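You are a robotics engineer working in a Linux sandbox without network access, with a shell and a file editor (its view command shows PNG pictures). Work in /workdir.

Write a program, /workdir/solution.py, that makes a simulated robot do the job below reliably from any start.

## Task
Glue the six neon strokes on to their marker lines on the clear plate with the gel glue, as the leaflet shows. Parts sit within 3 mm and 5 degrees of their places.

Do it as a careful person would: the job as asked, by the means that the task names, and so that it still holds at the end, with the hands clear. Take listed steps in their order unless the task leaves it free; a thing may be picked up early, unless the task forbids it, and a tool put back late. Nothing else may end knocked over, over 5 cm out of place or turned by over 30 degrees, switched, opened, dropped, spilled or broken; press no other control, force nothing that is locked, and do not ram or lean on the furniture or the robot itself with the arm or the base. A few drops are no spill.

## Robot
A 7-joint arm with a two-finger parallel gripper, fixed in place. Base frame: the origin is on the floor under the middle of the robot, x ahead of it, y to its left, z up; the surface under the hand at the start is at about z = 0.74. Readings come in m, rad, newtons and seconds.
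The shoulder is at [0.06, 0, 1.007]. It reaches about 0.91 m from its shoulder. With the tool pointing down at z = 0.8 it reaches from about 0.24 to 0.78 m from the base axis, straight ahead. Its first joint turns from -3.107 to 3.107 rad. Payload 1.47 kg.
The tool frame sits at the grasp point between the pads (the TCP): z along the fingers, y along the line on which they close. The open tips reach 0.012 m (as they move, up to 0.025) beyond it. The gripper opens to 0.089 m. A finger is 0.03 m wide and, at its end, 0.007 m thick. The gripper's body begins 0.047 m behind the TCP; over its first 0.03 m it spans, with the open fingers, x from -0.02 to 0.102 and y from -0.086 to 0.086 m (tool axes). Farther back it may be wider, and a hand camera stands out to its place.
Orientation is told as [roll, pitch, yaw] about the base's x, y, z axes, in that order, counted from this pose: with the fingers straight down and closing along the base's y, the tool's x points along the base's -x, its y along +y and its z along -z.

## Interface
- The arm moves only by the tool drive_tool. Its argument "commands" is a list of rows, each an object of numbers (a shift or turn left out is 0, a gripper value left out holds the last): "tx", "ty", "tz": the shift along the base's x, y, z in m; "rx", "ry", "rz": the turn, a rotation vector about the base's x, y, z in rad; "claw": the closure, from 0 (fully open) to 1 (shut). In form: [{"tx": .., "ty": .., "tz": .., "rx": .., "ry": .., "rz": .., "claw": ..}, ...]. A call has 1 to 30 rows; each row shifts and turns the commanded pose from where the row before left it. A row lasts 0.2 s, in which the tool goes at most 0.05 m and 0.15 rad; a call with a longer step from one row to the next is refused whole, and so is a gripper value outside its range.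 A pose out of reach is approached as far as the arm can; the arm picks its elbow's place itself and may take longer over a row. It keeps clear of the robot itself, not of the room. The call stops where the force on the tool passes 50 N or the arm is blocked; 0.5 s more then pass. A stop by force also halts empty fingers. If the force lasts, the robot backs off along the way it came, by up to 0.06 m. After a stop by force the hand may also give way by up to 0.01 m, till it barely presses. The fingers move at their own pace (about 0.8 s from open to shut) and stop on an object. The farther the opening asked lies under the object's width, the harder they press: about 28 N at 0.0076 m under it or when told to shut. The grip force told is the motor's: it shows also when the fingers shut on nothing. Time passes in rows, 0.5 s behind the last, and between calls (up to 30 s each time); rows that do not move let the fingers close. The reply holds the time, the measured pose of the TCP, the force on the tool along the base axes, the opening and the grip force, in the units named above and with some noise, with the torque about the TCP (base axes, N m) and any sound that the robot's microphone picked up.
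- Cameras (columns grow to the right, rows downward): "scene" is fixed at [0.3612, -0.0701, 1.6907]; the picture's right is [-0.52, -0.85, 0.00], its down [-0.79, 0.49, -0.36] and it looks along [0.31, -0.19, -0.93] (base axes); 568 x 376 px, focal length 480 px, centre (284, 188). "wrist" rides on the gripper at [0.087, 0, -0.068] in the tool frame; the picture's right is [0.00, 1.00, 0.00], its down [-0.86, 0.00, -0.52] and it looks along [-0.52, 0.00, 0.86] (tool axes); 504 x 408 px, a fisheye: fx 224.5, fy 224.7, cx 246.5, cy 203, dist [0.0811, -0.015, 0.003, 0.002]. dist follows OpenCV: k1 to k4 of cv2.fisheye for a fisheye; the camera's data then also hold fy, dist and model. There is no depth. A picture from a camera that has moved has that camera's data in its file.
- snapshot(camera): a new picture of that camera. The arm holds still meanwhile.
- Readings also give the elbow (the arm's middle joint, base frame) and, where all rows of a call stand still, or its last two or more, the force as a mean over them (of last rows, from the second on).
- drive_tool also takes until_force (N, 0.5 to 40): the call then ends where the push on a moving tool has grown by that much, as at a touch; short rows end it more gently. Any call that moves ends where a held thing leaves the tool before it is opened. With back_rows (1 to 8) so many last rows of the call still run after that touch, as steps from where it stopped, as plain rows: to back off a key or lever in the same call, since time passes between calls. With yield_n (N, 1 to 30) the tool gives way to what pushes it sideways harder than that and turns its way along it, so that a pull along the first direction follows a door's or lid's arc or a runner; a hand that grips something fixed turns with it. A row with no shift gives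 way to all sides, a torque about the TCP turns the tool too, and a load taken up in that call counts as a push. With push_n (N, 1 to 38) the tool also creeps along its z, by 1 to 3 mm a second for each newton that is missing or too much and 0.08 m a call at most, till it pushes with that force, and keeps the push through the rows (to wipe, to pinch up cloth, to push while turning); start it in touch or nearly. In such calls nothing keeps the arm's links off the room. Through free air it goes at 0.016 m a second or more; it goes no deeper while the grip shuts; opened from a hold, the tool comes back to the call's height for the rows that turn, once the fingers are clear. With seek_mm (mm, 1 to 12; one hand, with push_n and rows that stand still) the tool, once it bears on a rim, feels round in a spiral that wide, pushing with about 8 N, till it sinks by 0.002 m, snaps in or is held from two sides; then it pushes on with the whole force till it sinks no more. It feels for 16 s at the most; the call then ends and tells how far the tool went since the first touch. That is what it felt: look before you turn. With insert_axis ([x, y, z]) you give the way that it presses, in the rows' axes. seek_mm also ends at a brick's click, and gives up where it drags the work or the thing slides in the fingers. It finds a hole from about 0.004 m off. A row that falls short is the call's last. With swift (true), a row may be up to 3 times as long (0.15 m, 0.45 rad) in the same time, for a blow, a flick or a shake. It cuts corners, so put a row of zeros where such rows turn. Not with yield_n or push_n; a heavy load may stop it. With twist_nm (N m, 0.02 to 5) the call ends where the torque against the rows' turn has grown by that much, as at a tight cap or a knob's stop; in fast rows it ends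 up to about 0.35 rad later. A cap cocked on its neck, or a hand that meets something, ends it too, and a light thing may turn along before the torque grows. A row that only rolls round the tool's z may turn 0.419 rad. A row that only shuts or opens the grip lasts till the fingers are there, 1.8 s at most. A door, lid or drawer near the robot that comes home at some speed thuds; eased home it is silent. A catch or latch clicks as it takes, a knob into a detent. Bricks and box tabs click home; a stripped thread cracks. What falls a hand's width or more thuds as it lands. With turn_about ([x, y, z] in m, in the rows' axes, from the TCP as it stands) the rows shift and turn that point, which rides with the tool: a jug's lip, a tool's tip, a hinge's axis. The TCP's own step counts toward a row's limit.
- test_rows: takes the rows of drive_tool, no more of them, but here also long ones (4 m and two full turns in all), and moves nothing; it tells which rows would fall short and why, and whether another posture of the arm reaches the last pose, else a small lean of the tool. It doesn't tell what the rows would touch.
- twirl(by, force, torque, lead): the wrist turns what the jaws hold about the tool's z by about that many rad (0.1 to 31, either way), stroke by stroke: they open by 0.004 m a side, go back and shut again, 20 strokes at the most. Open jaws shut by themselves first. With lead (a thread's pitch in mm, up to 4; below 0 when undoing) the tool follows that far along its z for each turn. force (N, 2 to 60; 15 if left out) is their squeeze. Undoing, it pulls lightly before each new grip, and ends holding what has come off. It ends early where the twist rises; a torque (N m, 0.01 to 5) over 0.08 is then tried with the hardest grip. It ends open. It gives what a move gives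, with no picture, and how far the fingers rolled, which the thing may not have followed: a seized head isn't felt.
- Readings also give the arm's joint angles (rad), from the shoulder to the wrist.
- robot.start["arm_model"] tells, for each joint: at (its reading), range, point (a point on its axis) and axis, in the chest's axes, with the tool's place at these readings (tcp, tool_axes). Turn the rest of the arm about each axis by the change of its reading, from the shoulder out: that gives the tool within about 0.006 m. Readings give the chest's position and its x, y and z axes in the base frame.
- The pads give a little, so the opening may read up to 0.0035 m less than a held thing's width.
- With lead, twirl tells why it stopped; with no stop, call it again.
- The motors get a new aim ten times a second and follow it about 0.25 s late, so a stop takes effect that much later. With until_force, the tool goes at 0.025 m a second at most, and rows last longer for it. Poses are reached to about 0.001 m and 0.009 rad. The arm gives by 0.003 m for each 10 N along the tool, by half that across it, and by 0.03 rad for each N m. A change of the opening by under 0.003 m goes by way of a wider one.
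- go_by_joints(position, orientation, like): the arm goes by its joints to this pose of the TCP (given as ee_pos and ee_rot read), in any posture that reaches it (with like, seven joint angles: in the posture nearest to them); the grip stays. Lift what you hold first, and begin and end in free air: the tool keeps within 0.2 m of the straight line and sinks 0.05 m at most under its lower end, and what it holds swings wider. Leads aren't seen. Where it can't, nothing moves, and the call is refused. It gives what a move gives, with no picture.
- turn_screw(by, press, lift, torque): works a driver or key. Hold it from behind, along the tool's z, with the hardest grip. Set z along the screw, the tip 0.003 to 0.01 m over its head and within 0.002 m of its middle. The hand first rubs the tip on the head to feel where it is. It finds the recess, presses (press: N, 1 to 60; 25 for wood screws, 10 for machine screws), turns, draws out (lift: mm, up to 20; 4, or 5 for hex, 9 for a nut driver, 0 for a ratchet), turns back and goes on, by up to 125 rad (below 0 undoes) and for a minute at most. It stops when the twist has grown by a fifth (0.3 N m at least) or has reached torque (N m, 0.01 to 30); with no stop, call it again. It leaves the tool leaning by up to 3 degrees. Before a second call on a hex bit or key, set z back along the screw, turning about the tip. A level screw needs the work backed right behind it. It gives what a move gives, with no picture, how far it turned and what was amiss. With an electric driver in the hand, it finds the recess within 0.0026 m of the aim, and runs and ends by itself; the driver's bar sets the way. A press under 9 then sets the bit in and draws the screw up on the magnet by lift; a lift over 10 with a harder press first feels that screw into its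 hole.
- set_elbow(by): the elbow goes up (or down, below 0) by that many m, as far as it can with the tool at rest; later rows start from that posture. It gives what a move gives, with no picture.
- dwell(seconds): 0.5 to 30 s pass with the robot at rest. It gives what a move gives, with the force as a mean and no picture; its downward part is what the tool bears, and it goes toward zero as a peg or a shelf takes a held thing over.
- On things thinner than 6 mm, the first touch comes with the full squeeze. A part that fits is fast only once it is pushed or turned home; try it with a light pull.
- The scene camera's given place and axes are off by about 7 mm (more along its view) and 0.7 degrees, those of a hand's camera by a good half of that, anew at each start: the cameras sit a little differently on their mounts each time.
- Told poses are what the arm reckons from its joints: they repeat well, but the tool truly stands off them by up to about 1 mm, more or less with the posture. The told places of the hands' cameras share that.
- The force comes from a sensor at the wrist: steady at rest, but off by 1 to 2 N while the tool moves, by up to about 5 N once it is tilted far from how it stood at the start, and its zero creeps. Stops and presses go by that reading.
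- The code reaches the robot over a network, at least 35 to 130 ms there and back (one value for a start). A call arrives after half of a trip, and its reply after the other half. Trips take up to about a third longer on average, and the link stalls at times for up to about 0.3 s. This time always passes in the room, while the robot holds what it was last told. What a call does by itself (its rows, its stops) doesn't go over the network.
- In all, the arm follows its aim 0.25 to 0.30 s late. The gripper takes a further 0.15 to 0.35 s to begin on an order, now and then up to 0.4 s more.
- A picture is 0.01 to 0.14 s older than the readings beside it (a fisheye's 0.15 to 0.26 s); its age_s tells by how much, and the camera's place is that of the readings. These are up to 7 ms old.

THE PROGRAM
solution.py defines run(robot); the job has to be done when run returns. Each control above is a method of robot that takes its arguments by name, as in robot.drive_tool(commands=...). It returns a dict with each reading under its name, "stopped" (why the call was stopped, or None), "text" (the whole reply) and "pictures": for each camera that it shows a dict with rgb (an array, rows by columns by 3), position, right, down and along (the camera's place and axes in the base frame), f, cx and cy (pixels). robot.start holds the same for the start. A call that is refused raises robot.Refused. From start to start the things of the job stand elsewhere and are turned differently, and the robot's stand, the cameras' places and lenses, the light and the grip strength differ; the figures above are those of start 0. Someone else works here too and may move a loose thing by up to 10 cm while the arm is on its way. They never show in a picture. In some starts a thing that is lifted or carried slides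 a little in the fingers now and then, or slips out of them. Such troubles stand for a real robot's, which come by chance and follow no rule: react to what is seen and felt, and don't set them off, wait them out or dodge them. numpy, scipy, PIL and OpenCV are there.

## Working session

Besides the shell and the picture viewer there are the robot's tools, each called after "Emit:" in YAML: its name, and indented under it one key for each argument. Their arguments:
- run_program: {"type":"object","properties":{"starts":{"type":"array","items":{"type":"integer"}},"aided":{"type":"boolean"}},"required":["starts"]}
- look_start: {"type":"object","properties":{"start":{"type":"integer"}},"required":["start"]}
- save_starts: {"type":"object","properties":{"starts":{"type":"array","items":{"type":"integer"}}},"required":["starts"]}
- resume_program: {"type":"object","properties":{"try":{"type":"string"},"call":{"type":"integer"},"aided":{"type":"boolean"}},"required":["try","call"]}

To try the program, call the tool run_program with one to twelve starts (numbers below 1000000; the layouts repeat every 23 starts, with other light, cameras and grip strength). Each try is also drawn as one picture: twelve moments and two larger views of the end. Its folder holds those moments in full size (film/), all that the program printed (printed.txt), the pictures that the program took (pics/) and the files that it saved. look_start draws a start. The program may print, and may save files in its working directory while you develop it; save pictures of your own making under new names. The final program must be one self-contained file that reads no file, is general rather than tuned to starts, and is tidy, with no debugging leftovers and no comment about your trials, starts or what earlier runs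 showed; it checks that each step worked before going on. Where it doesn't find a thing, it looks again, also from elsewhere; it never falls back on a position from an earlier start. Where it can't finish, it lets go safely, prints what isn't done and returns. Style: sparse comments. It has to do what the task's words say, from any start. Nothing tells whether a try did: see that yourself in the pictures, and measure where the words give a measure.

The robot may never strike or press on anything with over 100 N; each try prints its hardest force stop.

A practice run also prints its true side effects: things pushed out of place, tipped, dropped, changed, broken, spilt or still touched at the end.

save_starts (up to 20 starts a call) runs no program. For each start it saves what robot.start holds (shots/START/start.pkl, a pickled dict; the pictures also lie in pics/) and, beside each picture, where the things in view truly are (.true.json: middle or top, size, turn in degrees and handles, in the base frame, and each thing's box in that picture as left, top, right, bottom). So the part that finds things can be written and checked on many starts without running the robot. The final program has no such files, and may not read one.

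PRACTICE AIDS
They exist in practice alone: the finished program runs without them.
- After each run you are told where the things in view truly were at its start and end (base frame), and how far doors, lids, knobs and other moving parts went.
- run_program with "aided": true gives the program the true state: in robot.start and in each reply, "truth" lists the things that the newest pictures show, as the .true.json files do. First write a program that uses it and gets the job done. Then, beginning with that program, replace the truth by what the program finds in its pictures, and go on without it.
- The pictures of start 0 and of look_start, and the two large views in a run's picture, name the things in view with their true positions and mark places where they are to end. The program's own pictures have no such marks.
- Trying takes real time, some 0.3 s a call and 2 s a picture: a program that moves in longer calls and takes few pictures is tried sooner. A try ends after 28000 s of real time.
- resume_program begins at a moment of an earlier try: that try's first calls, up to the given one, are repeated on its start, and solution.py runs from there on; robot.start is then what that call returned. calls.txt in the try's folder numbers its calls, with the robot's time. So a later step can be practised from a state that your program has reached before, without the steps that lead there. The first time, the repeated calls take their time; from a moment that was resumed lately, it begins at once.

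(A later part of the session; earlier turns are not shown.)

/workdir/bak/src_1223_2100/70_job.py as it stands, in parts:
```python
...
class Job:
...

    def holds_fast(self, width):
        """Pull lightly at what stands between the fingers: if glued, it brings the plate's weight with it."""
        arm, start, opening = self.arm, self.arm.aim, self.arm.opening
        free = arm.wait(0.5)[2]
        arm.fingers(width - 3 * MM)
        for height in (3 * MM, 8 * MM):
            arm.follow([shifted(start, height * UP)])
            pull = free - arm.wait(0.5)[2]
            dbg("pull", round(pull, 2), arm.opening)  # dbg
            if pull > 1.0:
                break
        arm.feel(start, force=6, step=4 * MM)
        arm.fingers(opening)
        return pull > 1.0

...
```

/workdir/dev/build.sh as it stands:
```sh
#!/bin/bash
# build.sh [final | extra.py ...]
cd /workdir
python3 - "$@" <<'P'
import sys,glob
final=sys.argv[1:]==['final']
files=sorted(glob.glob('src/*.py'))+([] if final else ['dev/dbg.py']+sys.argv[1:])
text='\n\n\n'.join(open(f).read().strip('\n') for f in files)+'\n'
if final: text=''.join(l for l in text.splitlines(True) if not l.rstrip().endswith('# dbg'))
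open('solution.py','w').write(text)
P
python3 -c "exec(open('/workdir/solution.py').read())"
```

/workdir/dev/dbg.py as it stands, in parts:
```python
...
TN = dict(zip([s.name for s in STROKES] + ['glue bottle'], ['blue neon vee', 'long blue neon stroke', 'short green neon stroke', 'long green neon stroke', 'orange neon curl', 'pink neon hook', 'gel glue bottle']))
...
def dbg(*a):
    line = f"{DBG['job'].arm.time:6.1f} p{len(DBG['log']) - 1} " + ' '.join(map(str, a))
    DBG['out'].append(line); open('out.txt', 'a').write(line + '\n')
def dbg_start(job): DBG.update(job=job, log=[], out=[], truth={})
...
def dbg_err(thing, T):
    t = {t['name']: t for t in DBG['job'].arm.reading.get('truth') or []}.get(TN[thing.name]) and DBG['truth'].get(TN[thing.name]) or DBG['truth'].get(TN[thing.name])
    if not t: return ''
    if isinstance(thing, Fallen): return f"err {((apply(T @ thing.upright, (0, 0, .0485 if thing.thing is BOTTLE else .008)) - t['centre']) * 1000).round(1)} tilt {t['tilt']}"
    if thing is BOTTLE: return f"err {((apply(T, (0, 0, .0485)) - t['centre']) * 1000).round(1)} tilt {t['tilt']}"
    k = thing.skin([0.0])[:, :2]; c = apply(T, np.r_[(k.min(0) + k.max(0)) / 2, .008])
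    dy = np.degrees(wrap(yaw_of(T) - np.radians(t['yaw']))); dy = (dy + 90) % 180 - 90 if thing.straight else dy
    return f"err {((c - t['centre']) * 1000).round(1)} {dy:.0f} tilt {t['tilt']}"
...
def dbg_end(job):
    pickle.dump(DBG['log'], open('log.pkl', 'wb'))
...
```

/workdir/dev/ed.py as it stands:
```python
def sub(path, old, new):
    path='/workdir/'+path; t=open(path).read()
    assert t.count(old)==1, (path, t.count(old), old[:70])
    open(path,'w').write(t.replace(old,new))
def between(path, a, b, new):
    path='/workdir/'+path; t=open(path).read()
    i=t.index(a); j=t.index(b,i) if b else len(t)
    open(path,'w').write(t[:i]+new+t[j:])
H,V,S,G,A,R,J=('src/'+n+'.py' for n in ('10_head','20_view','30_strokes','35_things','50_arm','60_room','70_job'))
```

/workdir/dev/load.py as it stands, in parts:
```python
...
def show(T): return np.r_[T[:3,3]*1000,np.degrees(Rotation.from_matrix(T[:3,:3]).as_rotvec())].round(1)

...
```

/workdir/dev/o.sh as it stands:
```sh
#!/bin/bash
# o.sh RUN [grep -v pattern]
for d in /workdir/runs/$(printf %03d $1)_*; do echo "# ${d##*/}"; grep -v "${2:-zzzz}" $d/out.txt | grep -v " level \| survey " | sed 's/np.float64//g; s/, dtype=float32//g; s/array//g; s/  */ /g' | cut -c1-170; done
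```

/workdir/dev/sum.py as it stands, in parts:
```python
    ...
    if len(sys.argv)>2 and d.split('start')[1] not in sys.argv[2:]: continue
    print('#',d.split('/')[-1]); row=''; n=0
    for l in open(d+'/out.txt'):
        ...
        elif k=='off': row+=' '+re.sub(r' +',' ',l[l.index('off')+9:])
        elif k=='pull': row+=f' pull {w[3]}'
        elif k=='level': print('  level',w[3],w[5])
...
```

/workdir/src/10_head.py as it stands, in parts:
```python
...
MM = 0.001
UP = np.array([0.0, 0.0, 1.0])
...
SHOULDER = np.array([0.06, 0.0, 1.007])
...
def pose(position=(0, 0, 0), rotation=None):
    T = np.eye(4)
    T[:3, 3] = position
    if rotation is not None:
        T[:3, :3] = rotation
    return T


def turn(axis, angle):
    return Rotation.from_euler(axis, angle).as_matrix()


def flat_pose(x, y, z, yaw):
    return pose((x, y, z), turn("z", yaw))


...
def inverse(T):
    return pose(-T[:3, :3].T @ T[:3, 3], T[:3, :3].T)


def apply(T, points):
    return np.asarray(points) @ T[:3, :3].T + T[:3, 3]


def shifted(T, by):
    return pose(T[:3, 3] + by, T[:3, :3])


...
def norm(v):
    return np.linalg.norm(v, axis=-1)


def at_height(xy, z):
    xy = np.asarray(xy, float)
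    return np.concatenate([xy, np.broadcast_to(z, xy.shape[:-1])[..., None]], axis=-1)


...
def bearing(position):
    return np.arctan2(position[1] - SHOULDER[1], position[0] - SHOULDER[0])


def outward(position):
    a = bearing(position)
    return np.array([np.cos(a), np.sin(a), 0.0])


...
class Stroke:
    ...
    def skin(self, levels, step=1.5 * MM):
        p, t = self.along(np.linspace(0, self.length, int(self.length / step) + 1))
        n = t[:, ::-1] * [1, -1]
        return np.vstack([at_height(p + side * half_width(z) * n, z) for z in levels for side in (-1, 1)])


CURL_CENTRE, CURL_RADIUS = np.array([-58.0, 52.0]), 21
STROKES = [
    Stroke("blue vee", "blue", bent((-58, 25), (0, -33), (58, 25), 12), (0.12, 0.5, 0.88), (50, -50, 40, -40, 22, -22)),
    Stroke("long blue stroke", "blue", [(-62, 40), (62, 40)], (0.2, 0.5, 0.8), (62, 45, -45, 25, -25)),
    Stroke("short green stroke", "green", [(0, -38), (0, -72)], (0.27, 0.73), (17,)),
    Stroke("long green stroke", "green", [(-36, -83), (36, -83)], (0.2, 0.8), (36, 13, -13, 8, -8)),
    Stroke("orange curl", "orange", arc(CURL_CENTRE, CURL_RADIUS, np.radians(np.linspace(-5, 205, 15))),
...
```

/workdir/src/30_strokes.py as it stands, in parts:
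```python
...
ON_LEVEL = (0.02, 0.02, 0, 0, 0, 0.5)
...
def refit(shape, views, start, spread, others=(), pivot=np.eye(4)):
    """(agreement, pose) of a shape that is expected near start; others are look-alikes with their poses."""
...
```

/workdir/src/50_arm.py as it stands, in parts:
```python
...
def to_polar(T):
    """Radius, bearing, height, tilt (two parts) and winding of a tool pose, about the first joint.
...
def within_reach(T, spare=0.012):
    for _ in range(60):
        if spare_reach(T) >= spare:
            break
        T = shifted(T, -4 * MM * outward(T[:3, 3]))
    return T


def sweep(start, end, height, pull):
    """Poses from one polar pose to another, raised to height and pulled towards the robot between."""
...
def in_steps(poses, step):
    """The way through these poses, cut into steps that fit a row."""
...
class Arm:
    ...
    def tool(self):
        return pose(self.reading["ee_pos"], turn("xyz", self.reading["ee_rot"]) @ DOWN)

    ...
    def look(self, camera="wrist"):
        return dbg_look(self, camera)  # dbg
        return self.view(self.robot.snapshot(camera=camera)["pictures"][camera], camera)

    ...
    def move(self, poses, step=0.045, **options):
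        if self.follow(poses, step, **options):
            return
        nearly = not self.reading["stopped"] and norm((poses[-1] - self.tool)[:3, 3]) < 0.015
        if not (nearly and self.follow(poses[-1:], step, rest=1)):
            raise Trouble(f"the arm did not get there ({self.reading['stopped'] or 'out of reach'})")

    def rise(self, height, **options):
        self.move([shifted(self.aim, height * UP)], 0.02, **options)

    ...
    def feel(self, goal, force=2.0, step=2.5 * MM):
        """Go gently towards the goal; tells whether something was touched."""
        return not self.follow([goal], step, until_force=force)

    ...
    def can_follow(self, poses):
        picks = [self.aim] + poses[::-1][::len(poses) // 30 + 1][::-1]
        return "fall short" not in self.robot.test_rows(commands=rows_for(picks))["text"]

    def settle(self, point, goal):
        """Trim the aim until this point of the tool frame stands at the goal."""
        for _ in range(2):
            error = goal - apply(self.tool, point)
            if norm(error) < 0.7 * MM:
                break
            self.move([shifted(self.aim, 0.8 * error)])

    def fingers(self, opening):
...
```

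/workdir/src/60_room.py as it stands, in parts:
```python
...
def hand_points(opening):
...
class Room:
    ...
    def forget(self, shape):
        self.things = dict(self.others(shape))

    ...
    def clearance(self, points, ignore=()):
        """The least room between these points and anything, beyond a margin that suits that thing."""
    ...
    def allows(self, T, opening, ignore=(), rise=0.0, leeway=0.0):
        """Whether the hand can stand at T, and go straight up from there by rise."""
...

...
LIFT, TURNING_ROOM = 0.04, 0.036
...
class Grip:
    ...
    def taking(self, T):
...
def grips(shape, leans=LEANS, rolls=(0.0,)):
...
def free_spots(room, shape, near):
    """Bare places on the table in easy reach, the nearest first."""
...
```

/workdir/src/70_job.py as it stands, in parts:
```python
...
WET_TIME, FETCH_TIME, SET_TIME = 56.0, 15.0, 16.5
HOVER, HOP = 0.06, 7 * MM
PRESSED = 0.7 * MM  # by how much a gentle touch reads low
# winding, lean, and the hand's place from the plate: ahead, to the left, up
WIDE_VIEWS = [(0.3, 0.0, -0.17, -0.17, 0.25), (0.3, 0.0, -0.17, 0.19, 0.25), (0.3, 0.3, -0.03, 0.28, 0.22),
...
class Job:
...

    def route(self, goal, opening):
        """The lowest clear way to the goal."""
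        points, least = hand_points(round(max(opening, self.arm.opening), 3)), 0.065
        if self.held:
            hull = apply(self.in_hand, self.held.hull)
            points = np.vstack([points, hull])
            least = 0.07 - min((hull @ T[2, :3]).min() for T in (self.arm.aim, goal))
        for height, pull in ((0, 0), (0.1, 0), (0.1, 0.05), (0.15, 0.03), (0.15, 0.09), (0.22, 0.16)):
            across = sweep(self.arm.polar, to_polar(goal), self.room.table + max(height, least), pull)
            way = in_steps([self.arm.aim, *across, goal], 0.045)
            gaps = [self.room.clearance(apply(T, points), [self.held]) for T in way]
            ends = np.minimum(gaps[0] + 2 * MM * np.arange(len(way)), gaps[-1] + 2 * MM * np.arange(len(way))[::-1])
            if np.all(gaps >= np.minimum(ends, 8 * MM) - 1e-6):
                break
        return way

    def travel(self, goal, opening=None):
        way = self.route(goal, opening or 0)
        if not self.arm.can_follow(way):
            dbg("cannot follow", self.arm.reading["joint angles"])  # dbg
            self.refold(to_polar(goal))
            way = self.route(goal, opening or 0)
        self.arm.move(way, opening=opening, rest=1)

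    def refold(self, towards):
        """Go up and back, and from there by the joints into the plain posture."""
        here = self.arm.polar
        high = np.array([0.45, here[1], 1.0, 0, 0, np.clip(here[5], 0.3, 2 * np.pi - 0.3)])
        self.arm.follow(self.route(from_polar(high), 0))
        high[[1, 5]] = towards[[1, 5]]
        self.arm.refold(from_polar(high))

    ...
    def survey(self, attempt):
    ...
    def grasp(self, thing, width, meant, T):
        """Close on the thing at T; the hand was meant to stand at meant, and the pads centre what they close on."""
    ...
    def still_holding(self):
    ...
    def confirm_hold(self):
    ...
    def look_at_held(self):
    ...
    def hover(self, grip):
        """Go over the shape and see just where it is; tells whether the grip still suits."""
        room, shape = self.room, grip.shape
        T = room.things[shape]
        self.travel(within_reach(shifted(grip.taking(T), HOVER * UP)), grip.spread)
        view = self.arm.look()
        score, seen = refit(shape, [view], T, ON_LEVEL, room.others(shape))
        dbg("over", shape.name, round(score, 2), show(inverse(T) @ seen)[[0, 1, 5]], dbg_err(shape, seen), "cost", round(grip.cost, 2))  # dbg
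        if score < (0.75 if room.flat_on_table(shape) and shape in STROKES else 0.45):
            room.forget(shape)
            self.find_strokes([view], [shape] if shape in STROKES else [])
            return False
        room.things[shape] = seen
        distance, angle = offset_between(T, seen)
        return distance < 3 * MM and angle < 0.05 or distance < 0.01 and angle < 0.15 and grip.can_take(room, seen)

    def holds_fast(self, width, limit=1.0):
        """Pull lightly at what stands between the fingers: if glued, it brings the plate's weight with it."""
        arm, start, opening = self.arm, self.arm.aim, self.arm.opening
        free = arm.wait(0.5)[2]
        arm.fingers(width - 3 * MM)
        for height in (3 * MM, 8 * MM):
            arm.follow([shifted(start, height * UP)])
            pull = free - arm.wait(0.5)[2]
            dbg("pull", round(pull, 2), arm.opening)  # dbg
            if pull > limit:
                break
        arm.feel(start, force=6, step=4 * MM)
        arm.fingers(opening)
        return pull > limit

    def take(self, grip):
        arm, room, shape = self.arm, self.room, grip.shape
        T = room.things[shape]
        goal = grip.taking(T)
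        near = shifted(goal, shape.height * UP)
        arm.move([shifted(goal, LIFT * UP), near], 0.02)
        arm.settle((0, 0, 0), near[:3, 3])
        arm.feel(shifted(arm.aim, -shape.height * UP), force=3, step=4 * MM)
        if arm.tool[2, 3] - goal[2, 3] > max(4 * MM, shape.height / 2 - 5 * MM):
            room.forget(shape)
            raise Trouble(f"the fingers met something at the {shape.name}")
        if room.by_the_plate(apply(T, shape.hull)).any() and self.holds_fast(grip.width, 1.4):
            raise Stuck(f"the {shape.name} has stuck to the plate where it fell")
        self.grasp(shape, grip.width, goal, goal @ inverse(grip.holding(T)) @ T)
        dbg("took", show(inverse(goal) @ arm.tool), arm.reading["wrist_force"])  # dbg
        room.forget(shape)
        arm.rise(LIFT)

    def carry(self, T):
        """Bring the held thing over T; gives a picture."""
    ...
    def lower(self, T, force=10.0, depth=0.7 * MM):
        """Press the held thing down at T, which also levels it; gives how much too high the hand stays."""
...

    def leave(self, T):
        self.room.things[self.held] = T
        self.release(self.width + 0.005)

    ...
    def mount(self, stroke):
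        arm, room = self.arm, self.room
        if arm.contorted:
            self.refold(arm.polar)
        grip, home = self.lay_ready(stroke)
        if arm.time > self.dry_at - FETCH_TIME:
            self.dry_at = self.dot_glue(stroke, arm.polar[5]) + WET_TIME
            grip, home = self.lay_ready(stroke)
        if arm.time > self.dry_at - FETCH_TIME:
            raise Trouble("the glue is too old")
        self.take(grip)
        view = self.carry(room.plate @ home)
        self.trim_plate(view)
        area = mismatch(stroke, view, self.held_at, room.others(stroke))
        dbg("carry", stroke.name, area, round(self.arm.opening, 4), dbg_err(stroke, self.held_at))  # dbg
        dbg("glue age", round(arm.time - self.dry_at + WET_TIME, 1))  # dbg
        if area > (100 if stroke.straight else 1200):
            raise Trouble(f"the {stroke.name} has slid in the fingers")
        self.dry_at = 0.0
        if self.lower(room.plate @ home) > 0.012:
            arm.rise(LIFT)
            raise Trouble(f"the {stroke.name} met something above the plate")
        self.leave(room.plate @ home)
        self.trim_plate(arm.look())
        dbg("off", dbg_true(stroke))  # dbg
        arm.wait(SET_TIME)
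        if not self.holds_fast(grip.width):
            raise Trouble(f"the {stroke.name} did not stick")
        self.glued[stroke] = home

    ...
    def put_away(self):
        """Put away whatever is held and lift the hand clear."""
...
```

```bash
cd /workdir; cat dev/t38.py; grep -h -B4 -A1 "TROUBLE" runs/030_start17/out.txt | head -16 | cut -c1-330; python3 dev/t38.py "orange neon curl" 40 030_start8:60,030_start8:61,030_start11:137,030_start11:141,030_start11:142,030_start14:74,030_start14:75,030_start14:76,030_start16:54,030_start16:55,030_start17:47,030_start17:51
```

```text
exec(open('/workdir/dev/load.py').read())
import sys
# t38.py name size run:idx ...  crops round the truth
name=sys.argv[1]; half=float(sys.argv[2]); tiles=[]
for a in sys.argv[3:]:
    d,idx=a.split(':'); L=runlog(d)
    for i in idx.split(','):
        l=L[int(i)]; t=l['T'].get(TN.get(name,name)) or [x for k,x in l['T'].items() if name in k][0]; v=l['v']
        c=v.project(np.array(t['centre'])); h=half*v.focal[0]/norm(np.array(t['centre'])-v.camera[:3,3]); k=170/h
        im=cv2.warpAffine(v.rgb[...,::-1].copy(),np.array([[k,0,170-k*c[0]],[0,k,170-k*c[1]]]),(340,340),flags=cv2.INTER_CUBIC)[::-1,::-1].copy()
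        cv2.putText(im,f"{d[-7:]} {i} tilt {t['tilt']}",(4,16),0,.5,(0,0,255),1); tiles.append(im)
sheet(tiles,4)
 372.3 p46 off TRUE [0. 2. 0.] 0.0 tilt 0
 393.4 p46 pull 2.2 0.0083
 395.4 p46 ==== orange curl
 404.4 p47 over orange curl 0.99 [-0.5  0.5  2.4] err [ 0.2 -0.  -0.5] 1 tilt 0 cost 0.9
 410.6 p47 TROUBLE the fingers did not close on the orange curl |  2.412] elbow: [0.3161, 0.05, 1.15] joints allow a turn about the tool's z of: [1.047, -5.76] chest position: [-0.0001, -0.0001, 1.0071] chest axes: [[1.0, 0.0, 0.0], [0.0, 1.0, 0.0], [0.0, 0.0, 1.0]]
 418.2 p50 over orange curl 0.0 [0. 0. 0.] err [-44.8 -33.   -0.5] 1 tilt 0 cost 0.9
 426.0 p51 over orange curl 0.99 [-0.2 -0.4 -0. ] err [-0.3  0.3 -0.5] 1 tilt 0 cost 2.42
 433.3 p51 TROUBLE the fingers did not close on the orange curl | 74] elbow: [0.3169, 0.0579, 1.1459] joints allow a turn about the tool's z of: [1.222, -5.76] chest position: [-0.0001, -0.0001, 1.0071] chest axes: [[1.0, 0.0, 0.0], [0.0, 1.0, 0.0], [0.0, 0.0, 1.0]]
 442.3 p54 over orange curl 0.07 [-0.5  1.2 16.8] err [-19.6  17.9  -0.5] 67 tilt 0 cost 2.67
 442.3 p54 TROUBLE the orange curl lies where the hand cannot take it | ] elbow: [0.3191, -0.0139, 1.1529] joints allow a turn about the tool's z of: [4.363, -2.618] chest position: [-0.0001, -0.0001, 1.0071] chest axes: [[1.0, 0.0, 0.0], [0.0, 1.0, 0.0], [0.0, 0.0, 1.0]]
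 449.1 p56 TROUBLE the orange curl lies where the hand cannot take it | oint angles: [0.192, -0.084, 0.033, 2.039, 0.005, 1.189, -0.96] elbow: [0.087, 0.007, 1.3029] chest position: [-0.0001, -0.0001, 1.0071] chest axes: [[1.0, 0.0, 0.0], [0.0, 1.0, 0.0], [0.0, 0.0, 1.0]]
 450.2 p58 TROUBLE the orange curl lies where the hand cannot take it | .96] elbow: [0.087, 0.007, 1.3029] joints allow a turn about the tool's z of: [4.014, -2.094] chest position: [-0.0001, -0.0001, 1.0071] chest axes: [[1.0, 0.0, 0.0], [0.0, 1.0, 0.0], [0.0, 0.0, 1.0]]
 451.4 p60 TROUBLE the orange curl lies where the hand cannot take it | .96] elbow: [0.087, 0.007, 1.3029] joints allow a turn about the tool's z of: [4.014, -2.094] chest position: [-0.0001, -0.0001, 1.0071] chest axes: [[1.0, 0.0, 0.0], [0.0, 1.0, 0.0], [0.0, 0.0, 1.0]]
 452.5 p62 TROUBLE the orange curl lies where the hand cannot take it | .96] elbow: [0.087, 0.007, 1.3029] joints allow a turn about the tool's z of: [4.014, -2.094] chest position: [-0.0001, -0.0001, 1.0071] chest axes: [[1.0, 0.0, 0.0], [0.0, 1.0, 0.0], [0.0, 0.0, 1.0]]
 453.7 p64 TROUBLE the orange curl lies where the hand cannot take it | .96] elbow: [0.087, 0.007, 1.3029] joints allow a turn about the tool's z of: [4.014, -2.094] chest position: [-0.0001, -0.0001, 1.0071] chest axes: [[1.0, 0.0, 0.0], [0.0, 1.0, 0.0], [0.0, 0.0, 1.0]]Traceback (most recent call last):
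  File "/workdir/dev/t38.py", line 6, in <module>
    d,idx=a.split(':'); L=runlog(d)
    ^^^^^
ValueError: too many values to unpack (expected 2)
```

```bash
cd /workdir; python3 dev/t38.py "orange neon curl" 0.06 030_start8:60,61 030_start11:137,139 030_start14:74,75 030_start16:54,55 030_start17:47,48,51,52
```

```text
(no output)
```

View /tmp/a.png

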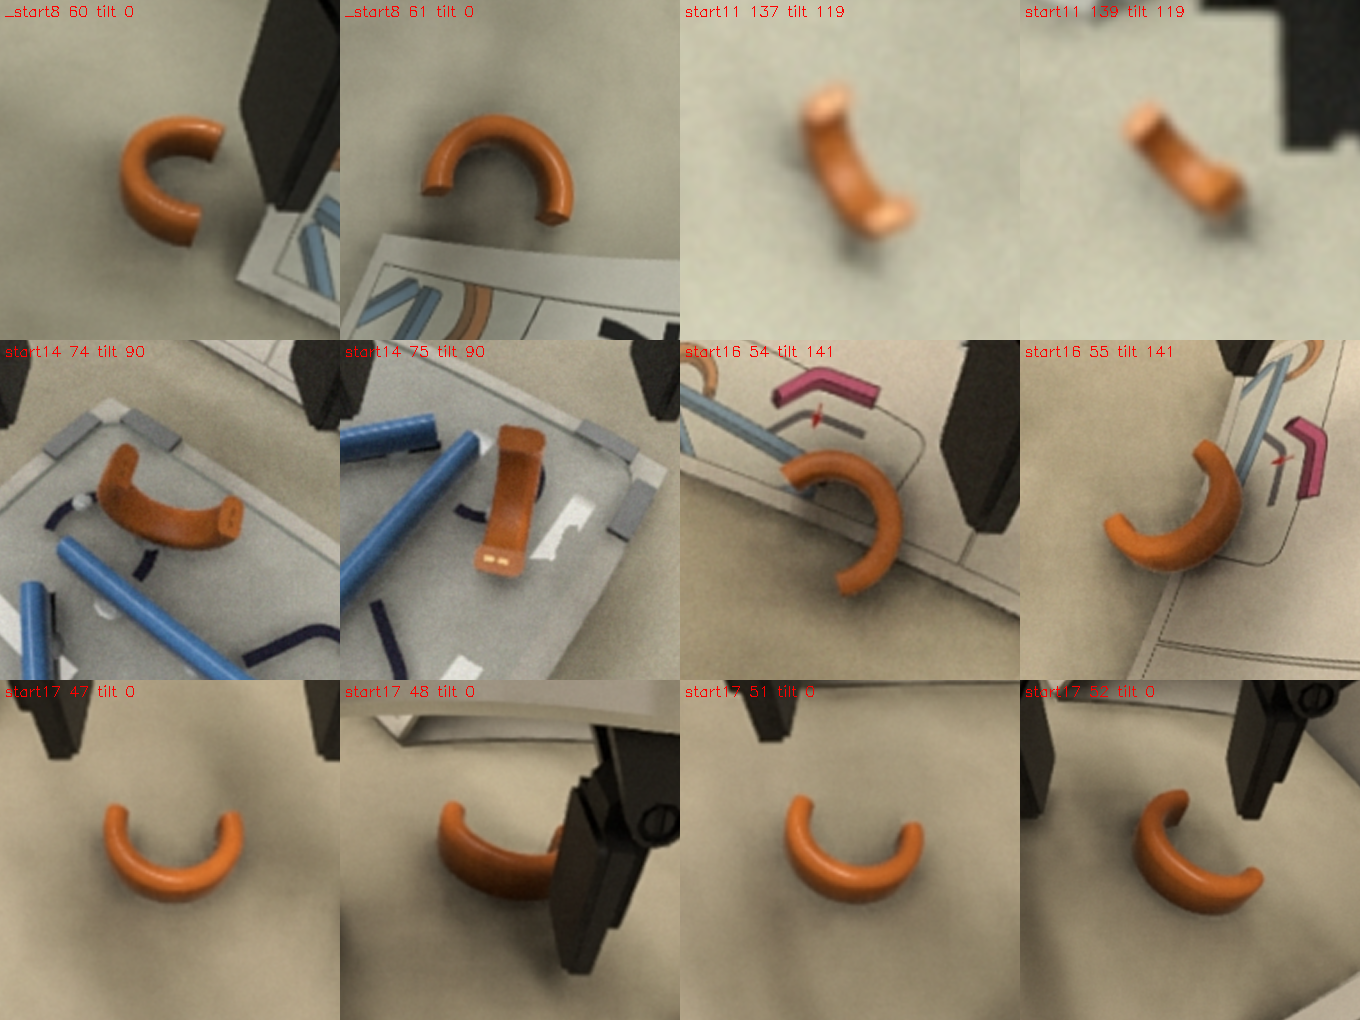

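```bash
cd /workdir; cat > dev/exp_grip.py <<'E'
import traceback
def truth_of(job, thing):
    for cam in ('wrist', 'scene'):
        t = [t for t in job.arm.robot.snapshot(camera=cam)['truth'] if t['name'] == TN[thing.name]]
        if t: return t[0]
def true_pose(s, t):
    k = s.skin([0.0])[:, :2]; c = t['centre']
    return flat_pose(c[0], c[1], c[2] - 0.008, np.radians(t['yaw'])) @ pose(at_height(-(k.min(0) + k.max(0)) / 2, 0))
def chord_hold(s, mid_deg, half_deg, shift):
    c = at_height(CURL_CENTRE * MM, 0) - s.home[:3, 3]; inner = 17 * MM * np.cos(np.radians(half_deg))
    return pose(c, turn('z', np.radians(mid_deg + 90))) @ pose((shift * MM, -(inner + 25 * MM) / 2, 0)), 25 * MM - inner
def run(robot):
    job = Job(robot); dbg_start(job); job.survey(0); arm, room = job.arm, job.room
    s = STROKES[4]; base = list(s.holds)
    kinds = dict(span=base[0], mid=chord_hold(s, 100, 62, 0), end=chord_hold(s, 23, 28, 7))
    try:
        spot = next(p for p in free_spots(room, s, room.plate[:3, 3] - (0.2, 0, 0)) if norm(p[:2] - SHOULDER[:2]) > .41)
        first = True
        for n in range(N):
            kind = 'span' if first else KINDS[n % len(KINDS)]
            t = truth_of(job, s)
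            if t['tilt'] > 5: dbg('toppled', t['tilt']); break
            T = true_pose(s, t); T[2, 3] = room.table if T[2, 3] < room.table + 4 * MM else room.plate[2, 3]; room.things[s] = T
            s.holds = base if first else [kinds[kind]]
            g = next((g for g in grips(s) if room.allows(g.taking(T), g.spread, [s], LIFT)), None)
            if g is None: dbg('no grip'); break
            job.travel(within_reach(shifted(g.taking(T), HOVER * UP)), g.spread)
            view = arm.look(); sc, T = refit(s, [view], T, ON_LEVEL); room.things[s] = T
            goal = g.taking(T); near = shifted(goal, 0.016 * UP)
            try:
                arm.move([near], 0.02); arm.settle((0, 0, 0), near[:3, 3]); hit = arm.feel(shifted(arm.aim, -0.016 * UP), force=3, step=4 * MM)
                high = arm.tool[2, 3] - goal[2, 3]
                job.grasp(s, g.width, goal, T); room.forget(s); op = arm.opening; arm.rise(LIFT)
                arm.look(); e1 = dbg_err(s, job.held_at)
                R = flat_pose(*spot, bearing(spot) + 2.0 + n % 3) @ inverse(g.place)
                job.carry(shifted(R, 0.22 * np.cross(UP, outward(spot)) * (1 if spot[1] < 0 else -1))); e2 = dbg_err(s, job.held_at)
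                job.carry(R); e3 = dbg_err(s, job.held_at)
                job.lower(R); job.leave(R); arm.rise(LIFT); arm.look(); first = False
                dbg(kind, round(g.cost, 1), hit, round(high * 1000, 1), op, e1, '|', e2, '|', e3, '|', dbg_err(s, R))
            except Trouble as e:
                dbg(kind, 'TROUBLE', str(e)[:70], arm.opening); job.held = None; arm.fingers(0.07); job.put_away()
    except Exception as e: dbg('ERROR', traceback.format_exc()[-700:])
    dbg_end(job)
E
echo "KINDS=['mid','end']; N=13" > dev/w.py; dev/build.sh dev/exp_grip.py dev/w.py
```

```text
(no output)
```

Emit:
run_program:
  starts: [14,22,3]
  aided: true

```text
start 14: the program ran to its end; ended at 272 s after 237 calls; force stops 0; side effects: cocktail lemon is still touched; picture: runs/031_start14/film.png
truly, at the start (base frame, m): blue neon vee middle [0.407, 0.291, 0.748], turned 88.0 degrees; long blue neon stroke middle [0.398, 0.042, 0.748], turned 82.0 degrees; short green neon stroke middle [0.707, -0.201, 0.748], turned -97.0 degrees; long green neon stroke middle [0.365, -0.069, 0.748], turned -159.0 degrees; orange neon curl middle [0.626, 0.303, 0.748], turned -160.0 degrees; pink neon hook middle [0.473, -0.101, 0.748], turned -157.0 degrees; marked clear plate middle [0.57, 0.07, 0.745], turned -90.0 degrees; gel glue bottle middle [0.685, -0.125, 0.8], turned -90.0 degrees; cocktail sign leaflet middle [0.839, 0.055, 0.873], turned -95.0 degrees
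truly, at the end (base frame, m): blue neon vee middle [0.407, 0.291, 0.748], turned 88.0 degrees; long blue neon stroke middle [0.398, 0.042, 0.748], turned 82.0 degrees; short green neon stroke middle [0.707, -0.201, 0.748], turned -97.0 degrees; long green neon stroke middle [0.365, -0.069, 0.748], turned -159.0 degrees; orange neon curl middle [0.538, 0.228, 0.788], turned -48.0 degrees; pink neon hook middle [0.473, -0.101, 0.748], turned -157.0 degrees; marked clear plate middle [0.57, 0.07, 0.745], turned -90.0 degrees; scrap tray middle [0.645, 0.485, 0.752], turned -90.0 degrees; new module middle [0.52, 0.525, 0.749], turned -84.0 degrees; cocktail sign leaflet middle [0.839, 0.055, 0.873], turned -95.0 degrees; gel glue bottle middle [0.685, -0.125, 0.8], turned -90.0 degrees

start 22: the program ran to its end; ended at 259 s after 239 calls; force stops 0; side effects: cocktail lemon is still touched; picture: runs/031_start22/film.png
truly, at the start (base frame, m): blue neon vee middle [0.579, 0.155, 0.748], turned 165.0 degrees; long blue neon stroke middle [0.413, 0.058, 0.748], turned -26.0 degrees; short green neon stroke middle [0.516, -0.355, 0.748], turned 13.0 degrees; long green neon stroke middle [0.417, -0.296, 0.748], turned -159.0 degrees; orange neon curl middle [0.592, 0.05, 0.748], turned -37.0 degrees; pink neon hook middle [0.595, -0.357, 0.748], turned -111.0 degrees; marked clear plate middle [0.57, -0.13, 0.745], turned -90.0 degrees; gel glue bottle middle [0.685, -0.325, 0.8], turned -90.0 degrees; cocktail sign leaflet middle [0.838, -0.045, 0.873], turned -97.0 degrees
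truly, at the end (base frame, m): blue neon vee middle [0.579, 0.155, 0.748], turned 165.0 degrees; long blue neon stroke middle [0.413, 0.058, 0.748], turned -26.0 degrees; short green neon stroke middle [0.516, -0.355, 0.748], turned 13.0 degrees; long green neon stroke middle [0.417, -0.296, 0.748], turned -159.0 degrees; orange neon curl middle [0.589, 0.031, 0.788], turned -72.0 degrees; pink neon hook middle [0.595, -0.357, 0.748], turned -111.0 degrees; marked clear plate middle [0.57, -0.13, 0.745], turned -90.0 degrees; cocktail sign leaflet middle [0.838, -0.045, 0.873], turned -97.0 degrees; scrap tray middle [0.645, 0.285, 0.752], turned -90.0 degrees; new module middle [0.52, 0.325, 0.749], turned -84.0 degrees; gel glue bottle middle [0.685, -0.325, 0.8], turned -90.0 degrees

start 3: the program ran to its end; ended at 277 s after 248 calls; force stops 0; side effects: cocktail lemon is still touched; picture: runs/031_start3/film.png
truly, at the start (base frame, m): blue neon vee middle [0.534, 0.034, 0.748], turned -55.0 degrees; long blue neon stroke middle [0.374, -0.029, 0.748], turned 79.0 degrees; short green neon stroke middle [0.544, -0.068, 0.748], turned -152.0 degrees; long green neon stroke middle [0.633, -0.464, 0.748], turned -75.0 degrees; orange neon curl middle [0.684, 0.013, 0.748], turned -63.0 degrees; pink neon hook middle [0.553, -0.497, 0.748], turned -34.0 degrees; new module middle [0.52, 0.225, 0.749], turned -84.0 degrees; scrap tray middle [0.645, 0.185, 0.752], turned -90.0 degrees; marked clear plate middle [0.57, -0.23, 0.745], turned -90.0 degrees
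truly, at the end (base frame, m): blue neon vee middle [0.534, 0.034, 0.748], turned -55.0 degrees; long blue neon stroke middle [0.374, -0.029, 0.748], turned 79.0 degrees; short green neon stroke middle [0.544, -0.068, 0.748], turned -152.0 degrees; long green neon stroke middle [0.633, -0.464, 0.748], turned -75.0 degrees; orange neon curl middle [0.377, -0.258, 0.788], turned -124.0 degrees; pink neon hook middle [0.553, -0.497, 0.748], turned -34.0 degrees; marked clear plate middle [0.57, -0.23, 0.745], turned -90.0 degrees; gel glue bottle middle [0.685, -0.425, 0.8], turned -90.0 degrees; cocktail sign leaflet middle [0.839, -0.258, 0.873], turned -88.0 degrees
```

```bash
cd /workdir; dev/o.sh 31 " down " | sed 's/err //g; s/tilt /t/g'
```

```text
# 031_start14
 73.8 p14 span 0.0 False 0.2 0.0497 [-0.2 0.4 -1.2] -0 t0 | [-0. 0.6 -0.6] 0 t0 | [ 0.2 0.1 -0.6] -0 t0 | [ 0.5 -0.7 -0.7] -0 t0
 80.9 p15 end TROUBLE the fingers did not close on the orange curl 0.022
 98.7 p18 mid TROUBLE the orange curl slipped out of the fingers 0.0
 111.5 p19 end TROUBLE the fingers did not close on the orange curl 0.022
 136.4 p24 mid 0.0 False -0.5 0.0164 [ 0.6 0.9 -1.4] 1 t0 | [ 1.3 0.6 -1.4] 1 t0 | [ 0.3 1.1 -1.2] 1 t0 | [ -0.5 4.4 -40.7] 1 t0
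 146.4 p25 end TROUBLE the fingers did not close on the orange curl 0.022
 170.9 p30 mid 0.0 False -0.5 0.0164 [-0.2 0.1 -1.4] 1 t0 | [ 0.4 0.1 -0.7] 2 t1 | [ 0.6 0.3 -0.7] 2 t1 | [ 0.6 0.8 -0.7] 4 t0
 180.7 p31 end TROUBLE the fingers did not close on the orange curl 0.022
 196.0 p33 mid TROUBLE the arm did not get there (stopped in row 8: the held thing left the t 0.0
 209.4 p34 end TROUBLE the fingers did not close on the orange curl 0.022
 234.9 p39 mid 0.0 False -0.2 0.0167 [ 0.8 0.6 -0.5] -1 t0 | [ 0.5 0.3 -0.6] -0 t0 | [ 0.3 0.6 -0.8] 0 t0 | [ -0.5 3.4 -40.7] -1 t0
 245.2 p40 end TROUBLE the fingers did not close on the orange curl 0.0216
 271.6 p45 mid 0.0 False 0.1 0.0164 [-0.7 0.7 -0.8] -1 t1 | [ 0.2 0.8 -0.9] -1 t1 | [-0.5 0.4 -0.6] -1 t1 | [ 1.6 2.8 -40.7] -1 t0
# 031_start22
 70.3 p14 span 0.0 False -0.1 0.0497 [-0. -0.1 -0.3] 1 t0 | [0.1 0. 0.5] 1 t0 | [-0.4 0. 0.2] 1 t0 | [-0.7 0.1 0.3] 1 t0
 77.7 p15 end TROUBLE the fingers did not close on the orange curl 0.022
 91.8 p17 mid TROUBLE the arm did not get there (stopped in row 10: the held thing left the 0.0
 103.0 p18 end TROUBLE the fingers did not close on the orange curl 0.022
 127.5 p23 mid 0.0 False 0.2 0.0164 [-0.2 0.2 0.6] 1 t1 | [-0.3 -0.1 0.6] 0 t1 | [-0.1 -0.4 0.2] 1 t1 | [ 0.3 2.8 -38.7] -0 t0
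 138.1 p24 end TROUBLE the fingers did not close on the orange curl 0.022
 151.6 p26 mid TROUBLE the orange curl slipped out of the fingers 0.0
 164.1 p27 end TROUBLE the fingers did not close on the orange curl 0.022
 191.0 p32 mid 0.0 False 0.8 0.0164 [ 0.1 -0.4 0.8] 0 t0 | [-0.2 -0. 0.3] 0 t0 | [ 0.2 -0.2 -0.1] 0 t0 | [ -2.2 1.6 -38.7] 0 t0
 200.9 p33 end TROUBLE the fingers did not close on the orange curl 0.0217
 224.8 p38 mid 0.0 False -0.7 0.0164 [ 0.4 -0.6 0.8] -0 t0 | [0.7 0.2 0.1] 1 t0 | [ 0.6 -0.2 0.2] -0 t0 | [ 0.3 2.8 -38.7] 1 t0
 234.9 p39 end TROUBLE the fingers did not close on the orange curl 0.022
 258.7 p44 mid 0.0 False 0.2 0.0164 [0.1 0.5 0.3] 1 t0 | [-0.4 0.5 0.5] 1 t0 | [-0.3 0.5 1.1] 1 t0 | [ 2.2 1.5 -39.7] 1 t0
# 031_start3
 76.3 p14 span 0.0 False -0.3 0.05 [ 0.6 -0.2 -0. ] 0 t0 | [ 0.6 0.8 -0.3] 0 t0 | [0.4 0.7 0.4] 0 t0 | [-0.2 1.1 -0. ] 1 t0
 85.1 p15 end TROUBLE the fingers did not close on the orange curl 0.022
 99.8 p17 mid TROUBLE the arm did not get there (stopped in row 9: the held thing left the t 0.0
 111.8 p18 end TROUBLE the fingers did not close on the orange curl 0.022
 137.2 p23 mid 0.0 False -0.2 0.0168 [-0. 0.5 -0. ] 2 t1 | [0.1 0.4 0.6] 1 t1 | [-0.4 -0.4 0.2] 1 t1 | [ 1.1 1. -0. ] 3 t0
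 146.9 p24 end TROUBLE the fingers did not close on the orange curl 0.022
 172.3 p29 mid 0.0 False 0.4 0.0168 [ 0.4 -0.1 0.1] 0 t0 | [ 0.1 0.4 -0.1] -0 t0 | [-0.1 0.3 -0.1] -0 t0 | [ 2.6 0.1 -40. ] -0 t0
 182.5 p30 end TROUBLE the fingers did not close on the orange curl 0.022
 208.9 p35 mid 0.0 False 0.0 0.0168 [-0.2 -0.6 0.1] 0 t0 | [0.2 0.4 0.8] -1 t0 | [-0.1 -0. 0.6] -1 t0 | [ -0.1 3.5 -39. ] -1 t0
 218.4 p36 end TROUBLE the fingers did not close on the orange curl 0.022
 242.3 p41 mid 0.0 False 0.1 0.0164 [ 0.8 -0.7 0.4] -0 t0 | [ 0. -1. 0.7] -1 t0 | [ 0.1 -1.1 0.4] -1 t0 | [ 2.1 3. -40. ] 11 t0
 251.3 p42 end TROUBLE the fingers did not close on the orange curl 0.0224
 276.4 p47 mid 0.0 False 0.5 0.016 [1. 0.3 4.2] 12 t0 | [0.7 1. 4. ] 11 t0 | [0.7 0.5 4.3] 11 t0 | [ 4.6 0.1 -40. ] 11 t0
```

```bash
cd /workdir; python3 - <<'E'
exec(open('/workdir/dev/ed.py').read())
sub(J,'HOVER, HOP = 0.06, 7 * MM','HOVER, CARRY, HOP = 0.06, 0.032, 7 * MM')
between(J,'    def route(','    def refold(','''    def route(self, goal, opening):
        """The lowest clear way to the goal."""
        points, least, step = hand_points(round(max(opening, self.arm.opening), 3)), 0.065, 0.045
        if self.held:
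            hull, step = apply(self.in_hand, self.held.hull), 0.028
            points = np.vstack([points, hull])
            least = CARRY - min((hull @ T[2, :3]).min() for T in (self.arm.aim, goal))
        for height, pull in DETOURS:
            across = sweep(self.arm.polar, to_polar(goal), self.room.table + least + height, pull)
            way = in_steps([self.arm.aim, *across, goal], step)
            gaps = [self.room.clearance(apply(T, points), [self.held]) for T in way]
            ends = np.minimum(gaps[0] + 2 * MM * np.arange(len(way)), gaps[-1] + 2 * MM * np.arange(len(way))[::-1])
            if np.all(gaps >= np.minimum(ends, 6 * MM) - 1e-6):
                break
        dbg("route", height, pull, len(way)) if self.held else 0  # dbg
        return way

    def travel(self, goal, opening=None):
        way = self.route(goal, opening or 0)
        if not self.arm.can_follow(way):
            dbg("cannot follow", self.arm.reading["joint angles"])  # dbg
            self.refold(to_polar(goal))
            way = self.route(goal, opening or 0)
        self.arm.move(way, opening=opening, rest=1)

''')
sub(J,'''# winding, lean, and''','''# by how much a way may be raised, and pulled towards the robot
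DETOURS = [(0, 0), (0, 0.05), (0.012, 0), (0, 0.11), (0.04, 0), (0.04, 0.05), (0.09, 0.03), (0.09, 0.09), (0.16, 0.16)]
# winding, lean, and''')
between(J,'    def holds_fast(','    def take(','''    def holds_fast(self, width):
        """Nudge what stands between the fingers both ways: if glued, it runs the plate into its stops."""
        arm, start, opening = self.arm, self.arm.aim, self.arm.opening
        arm.fingers(width - 3 * MM)
        fast = True
        for way in (1, -1):
            fast = fast and arm.feel(shifted(start, way * 6 * MM * start[:3, 1] * [1, 1, 0]), force=3, step=MM)
            dbg("pull", show(inverse(start) @ arm.tool)[1], arm.reading["wrist_force"], arm.opening)  # dbg
        arm.feel(start, force=6)
        arm.fingers(opening)
        return fast

''')
sub(J,'self.holds_fast(grip.width, 1.4)','self.holds_fast(grip.width)')
between(J,'''        room.forget(shape)
        arm.rise(LIFT)''','''    def leave(''','''        room.forget(shape)
        arm.rise(max(room.table + CARRY - T[2, 3], 0.02))

    def carry(self, T):
        """Bring the held thing over T, low enough for a fall to do no harm; gives a picture."""
        foot = apply(T, self.held.hull)[:, 2].min()
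        self.travel(within_reach(shifted(T @ inverse(self.in_hand), (self.room.table + CARRY - foot) * UP)))
        return self.look_at_held()

    def lower(self, T, force=10.0, depth=0.7 * MM):
        """Press the held thing down at T, which also levels it; gives how much too high the hand stays."""
        arm, goal = self.arm, T @ inverse(self.in_hand)
        arm.move([shifted(goal, max(arm.aim[2, 3] - goal[2, 3], 0.02) * UP)], 0.02)
        if not arm.feel(shifted(goal, 6 * MM * UP), force, 5 * MM) and self.still_holding():
            arm.settle(self.in_hand[:3, 3], T[:3, 3] + 6 * MM * UP)
            arm.feel(shifted(arm.aim, (goal[2, 3] - depth - arm.tool[2, 3]) * UP), force)
        dbg("down", show(inverse(T) @ self.held_at), arm.reading["wrist_force"])  # dbg
        self.confirm_hold()
        return arm.tool[2, 3] - goal[2, 3]

''')
t=open('/workdir/dev/sum.py').read()
t=t.replace("elif k=='pull': row+=f' pull {w[3]}'","elif k=='pull': row+=f' n{w[3]}'\n        elif k=='route':\n            if w[3]!='0' or w[4]!='0': row+=f' r{w[3]}/{w[4]}'")
t=t.replace("if odd:\n","if odd and l[12:60]!=last:\n            last=l[12:60]\n").replace("row=''; n=0","row=''; n=0; last=''")
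open('/workdir/dev/sum.py','w').write(t)
E
dev/build.sh
```

```text
(no output)
```

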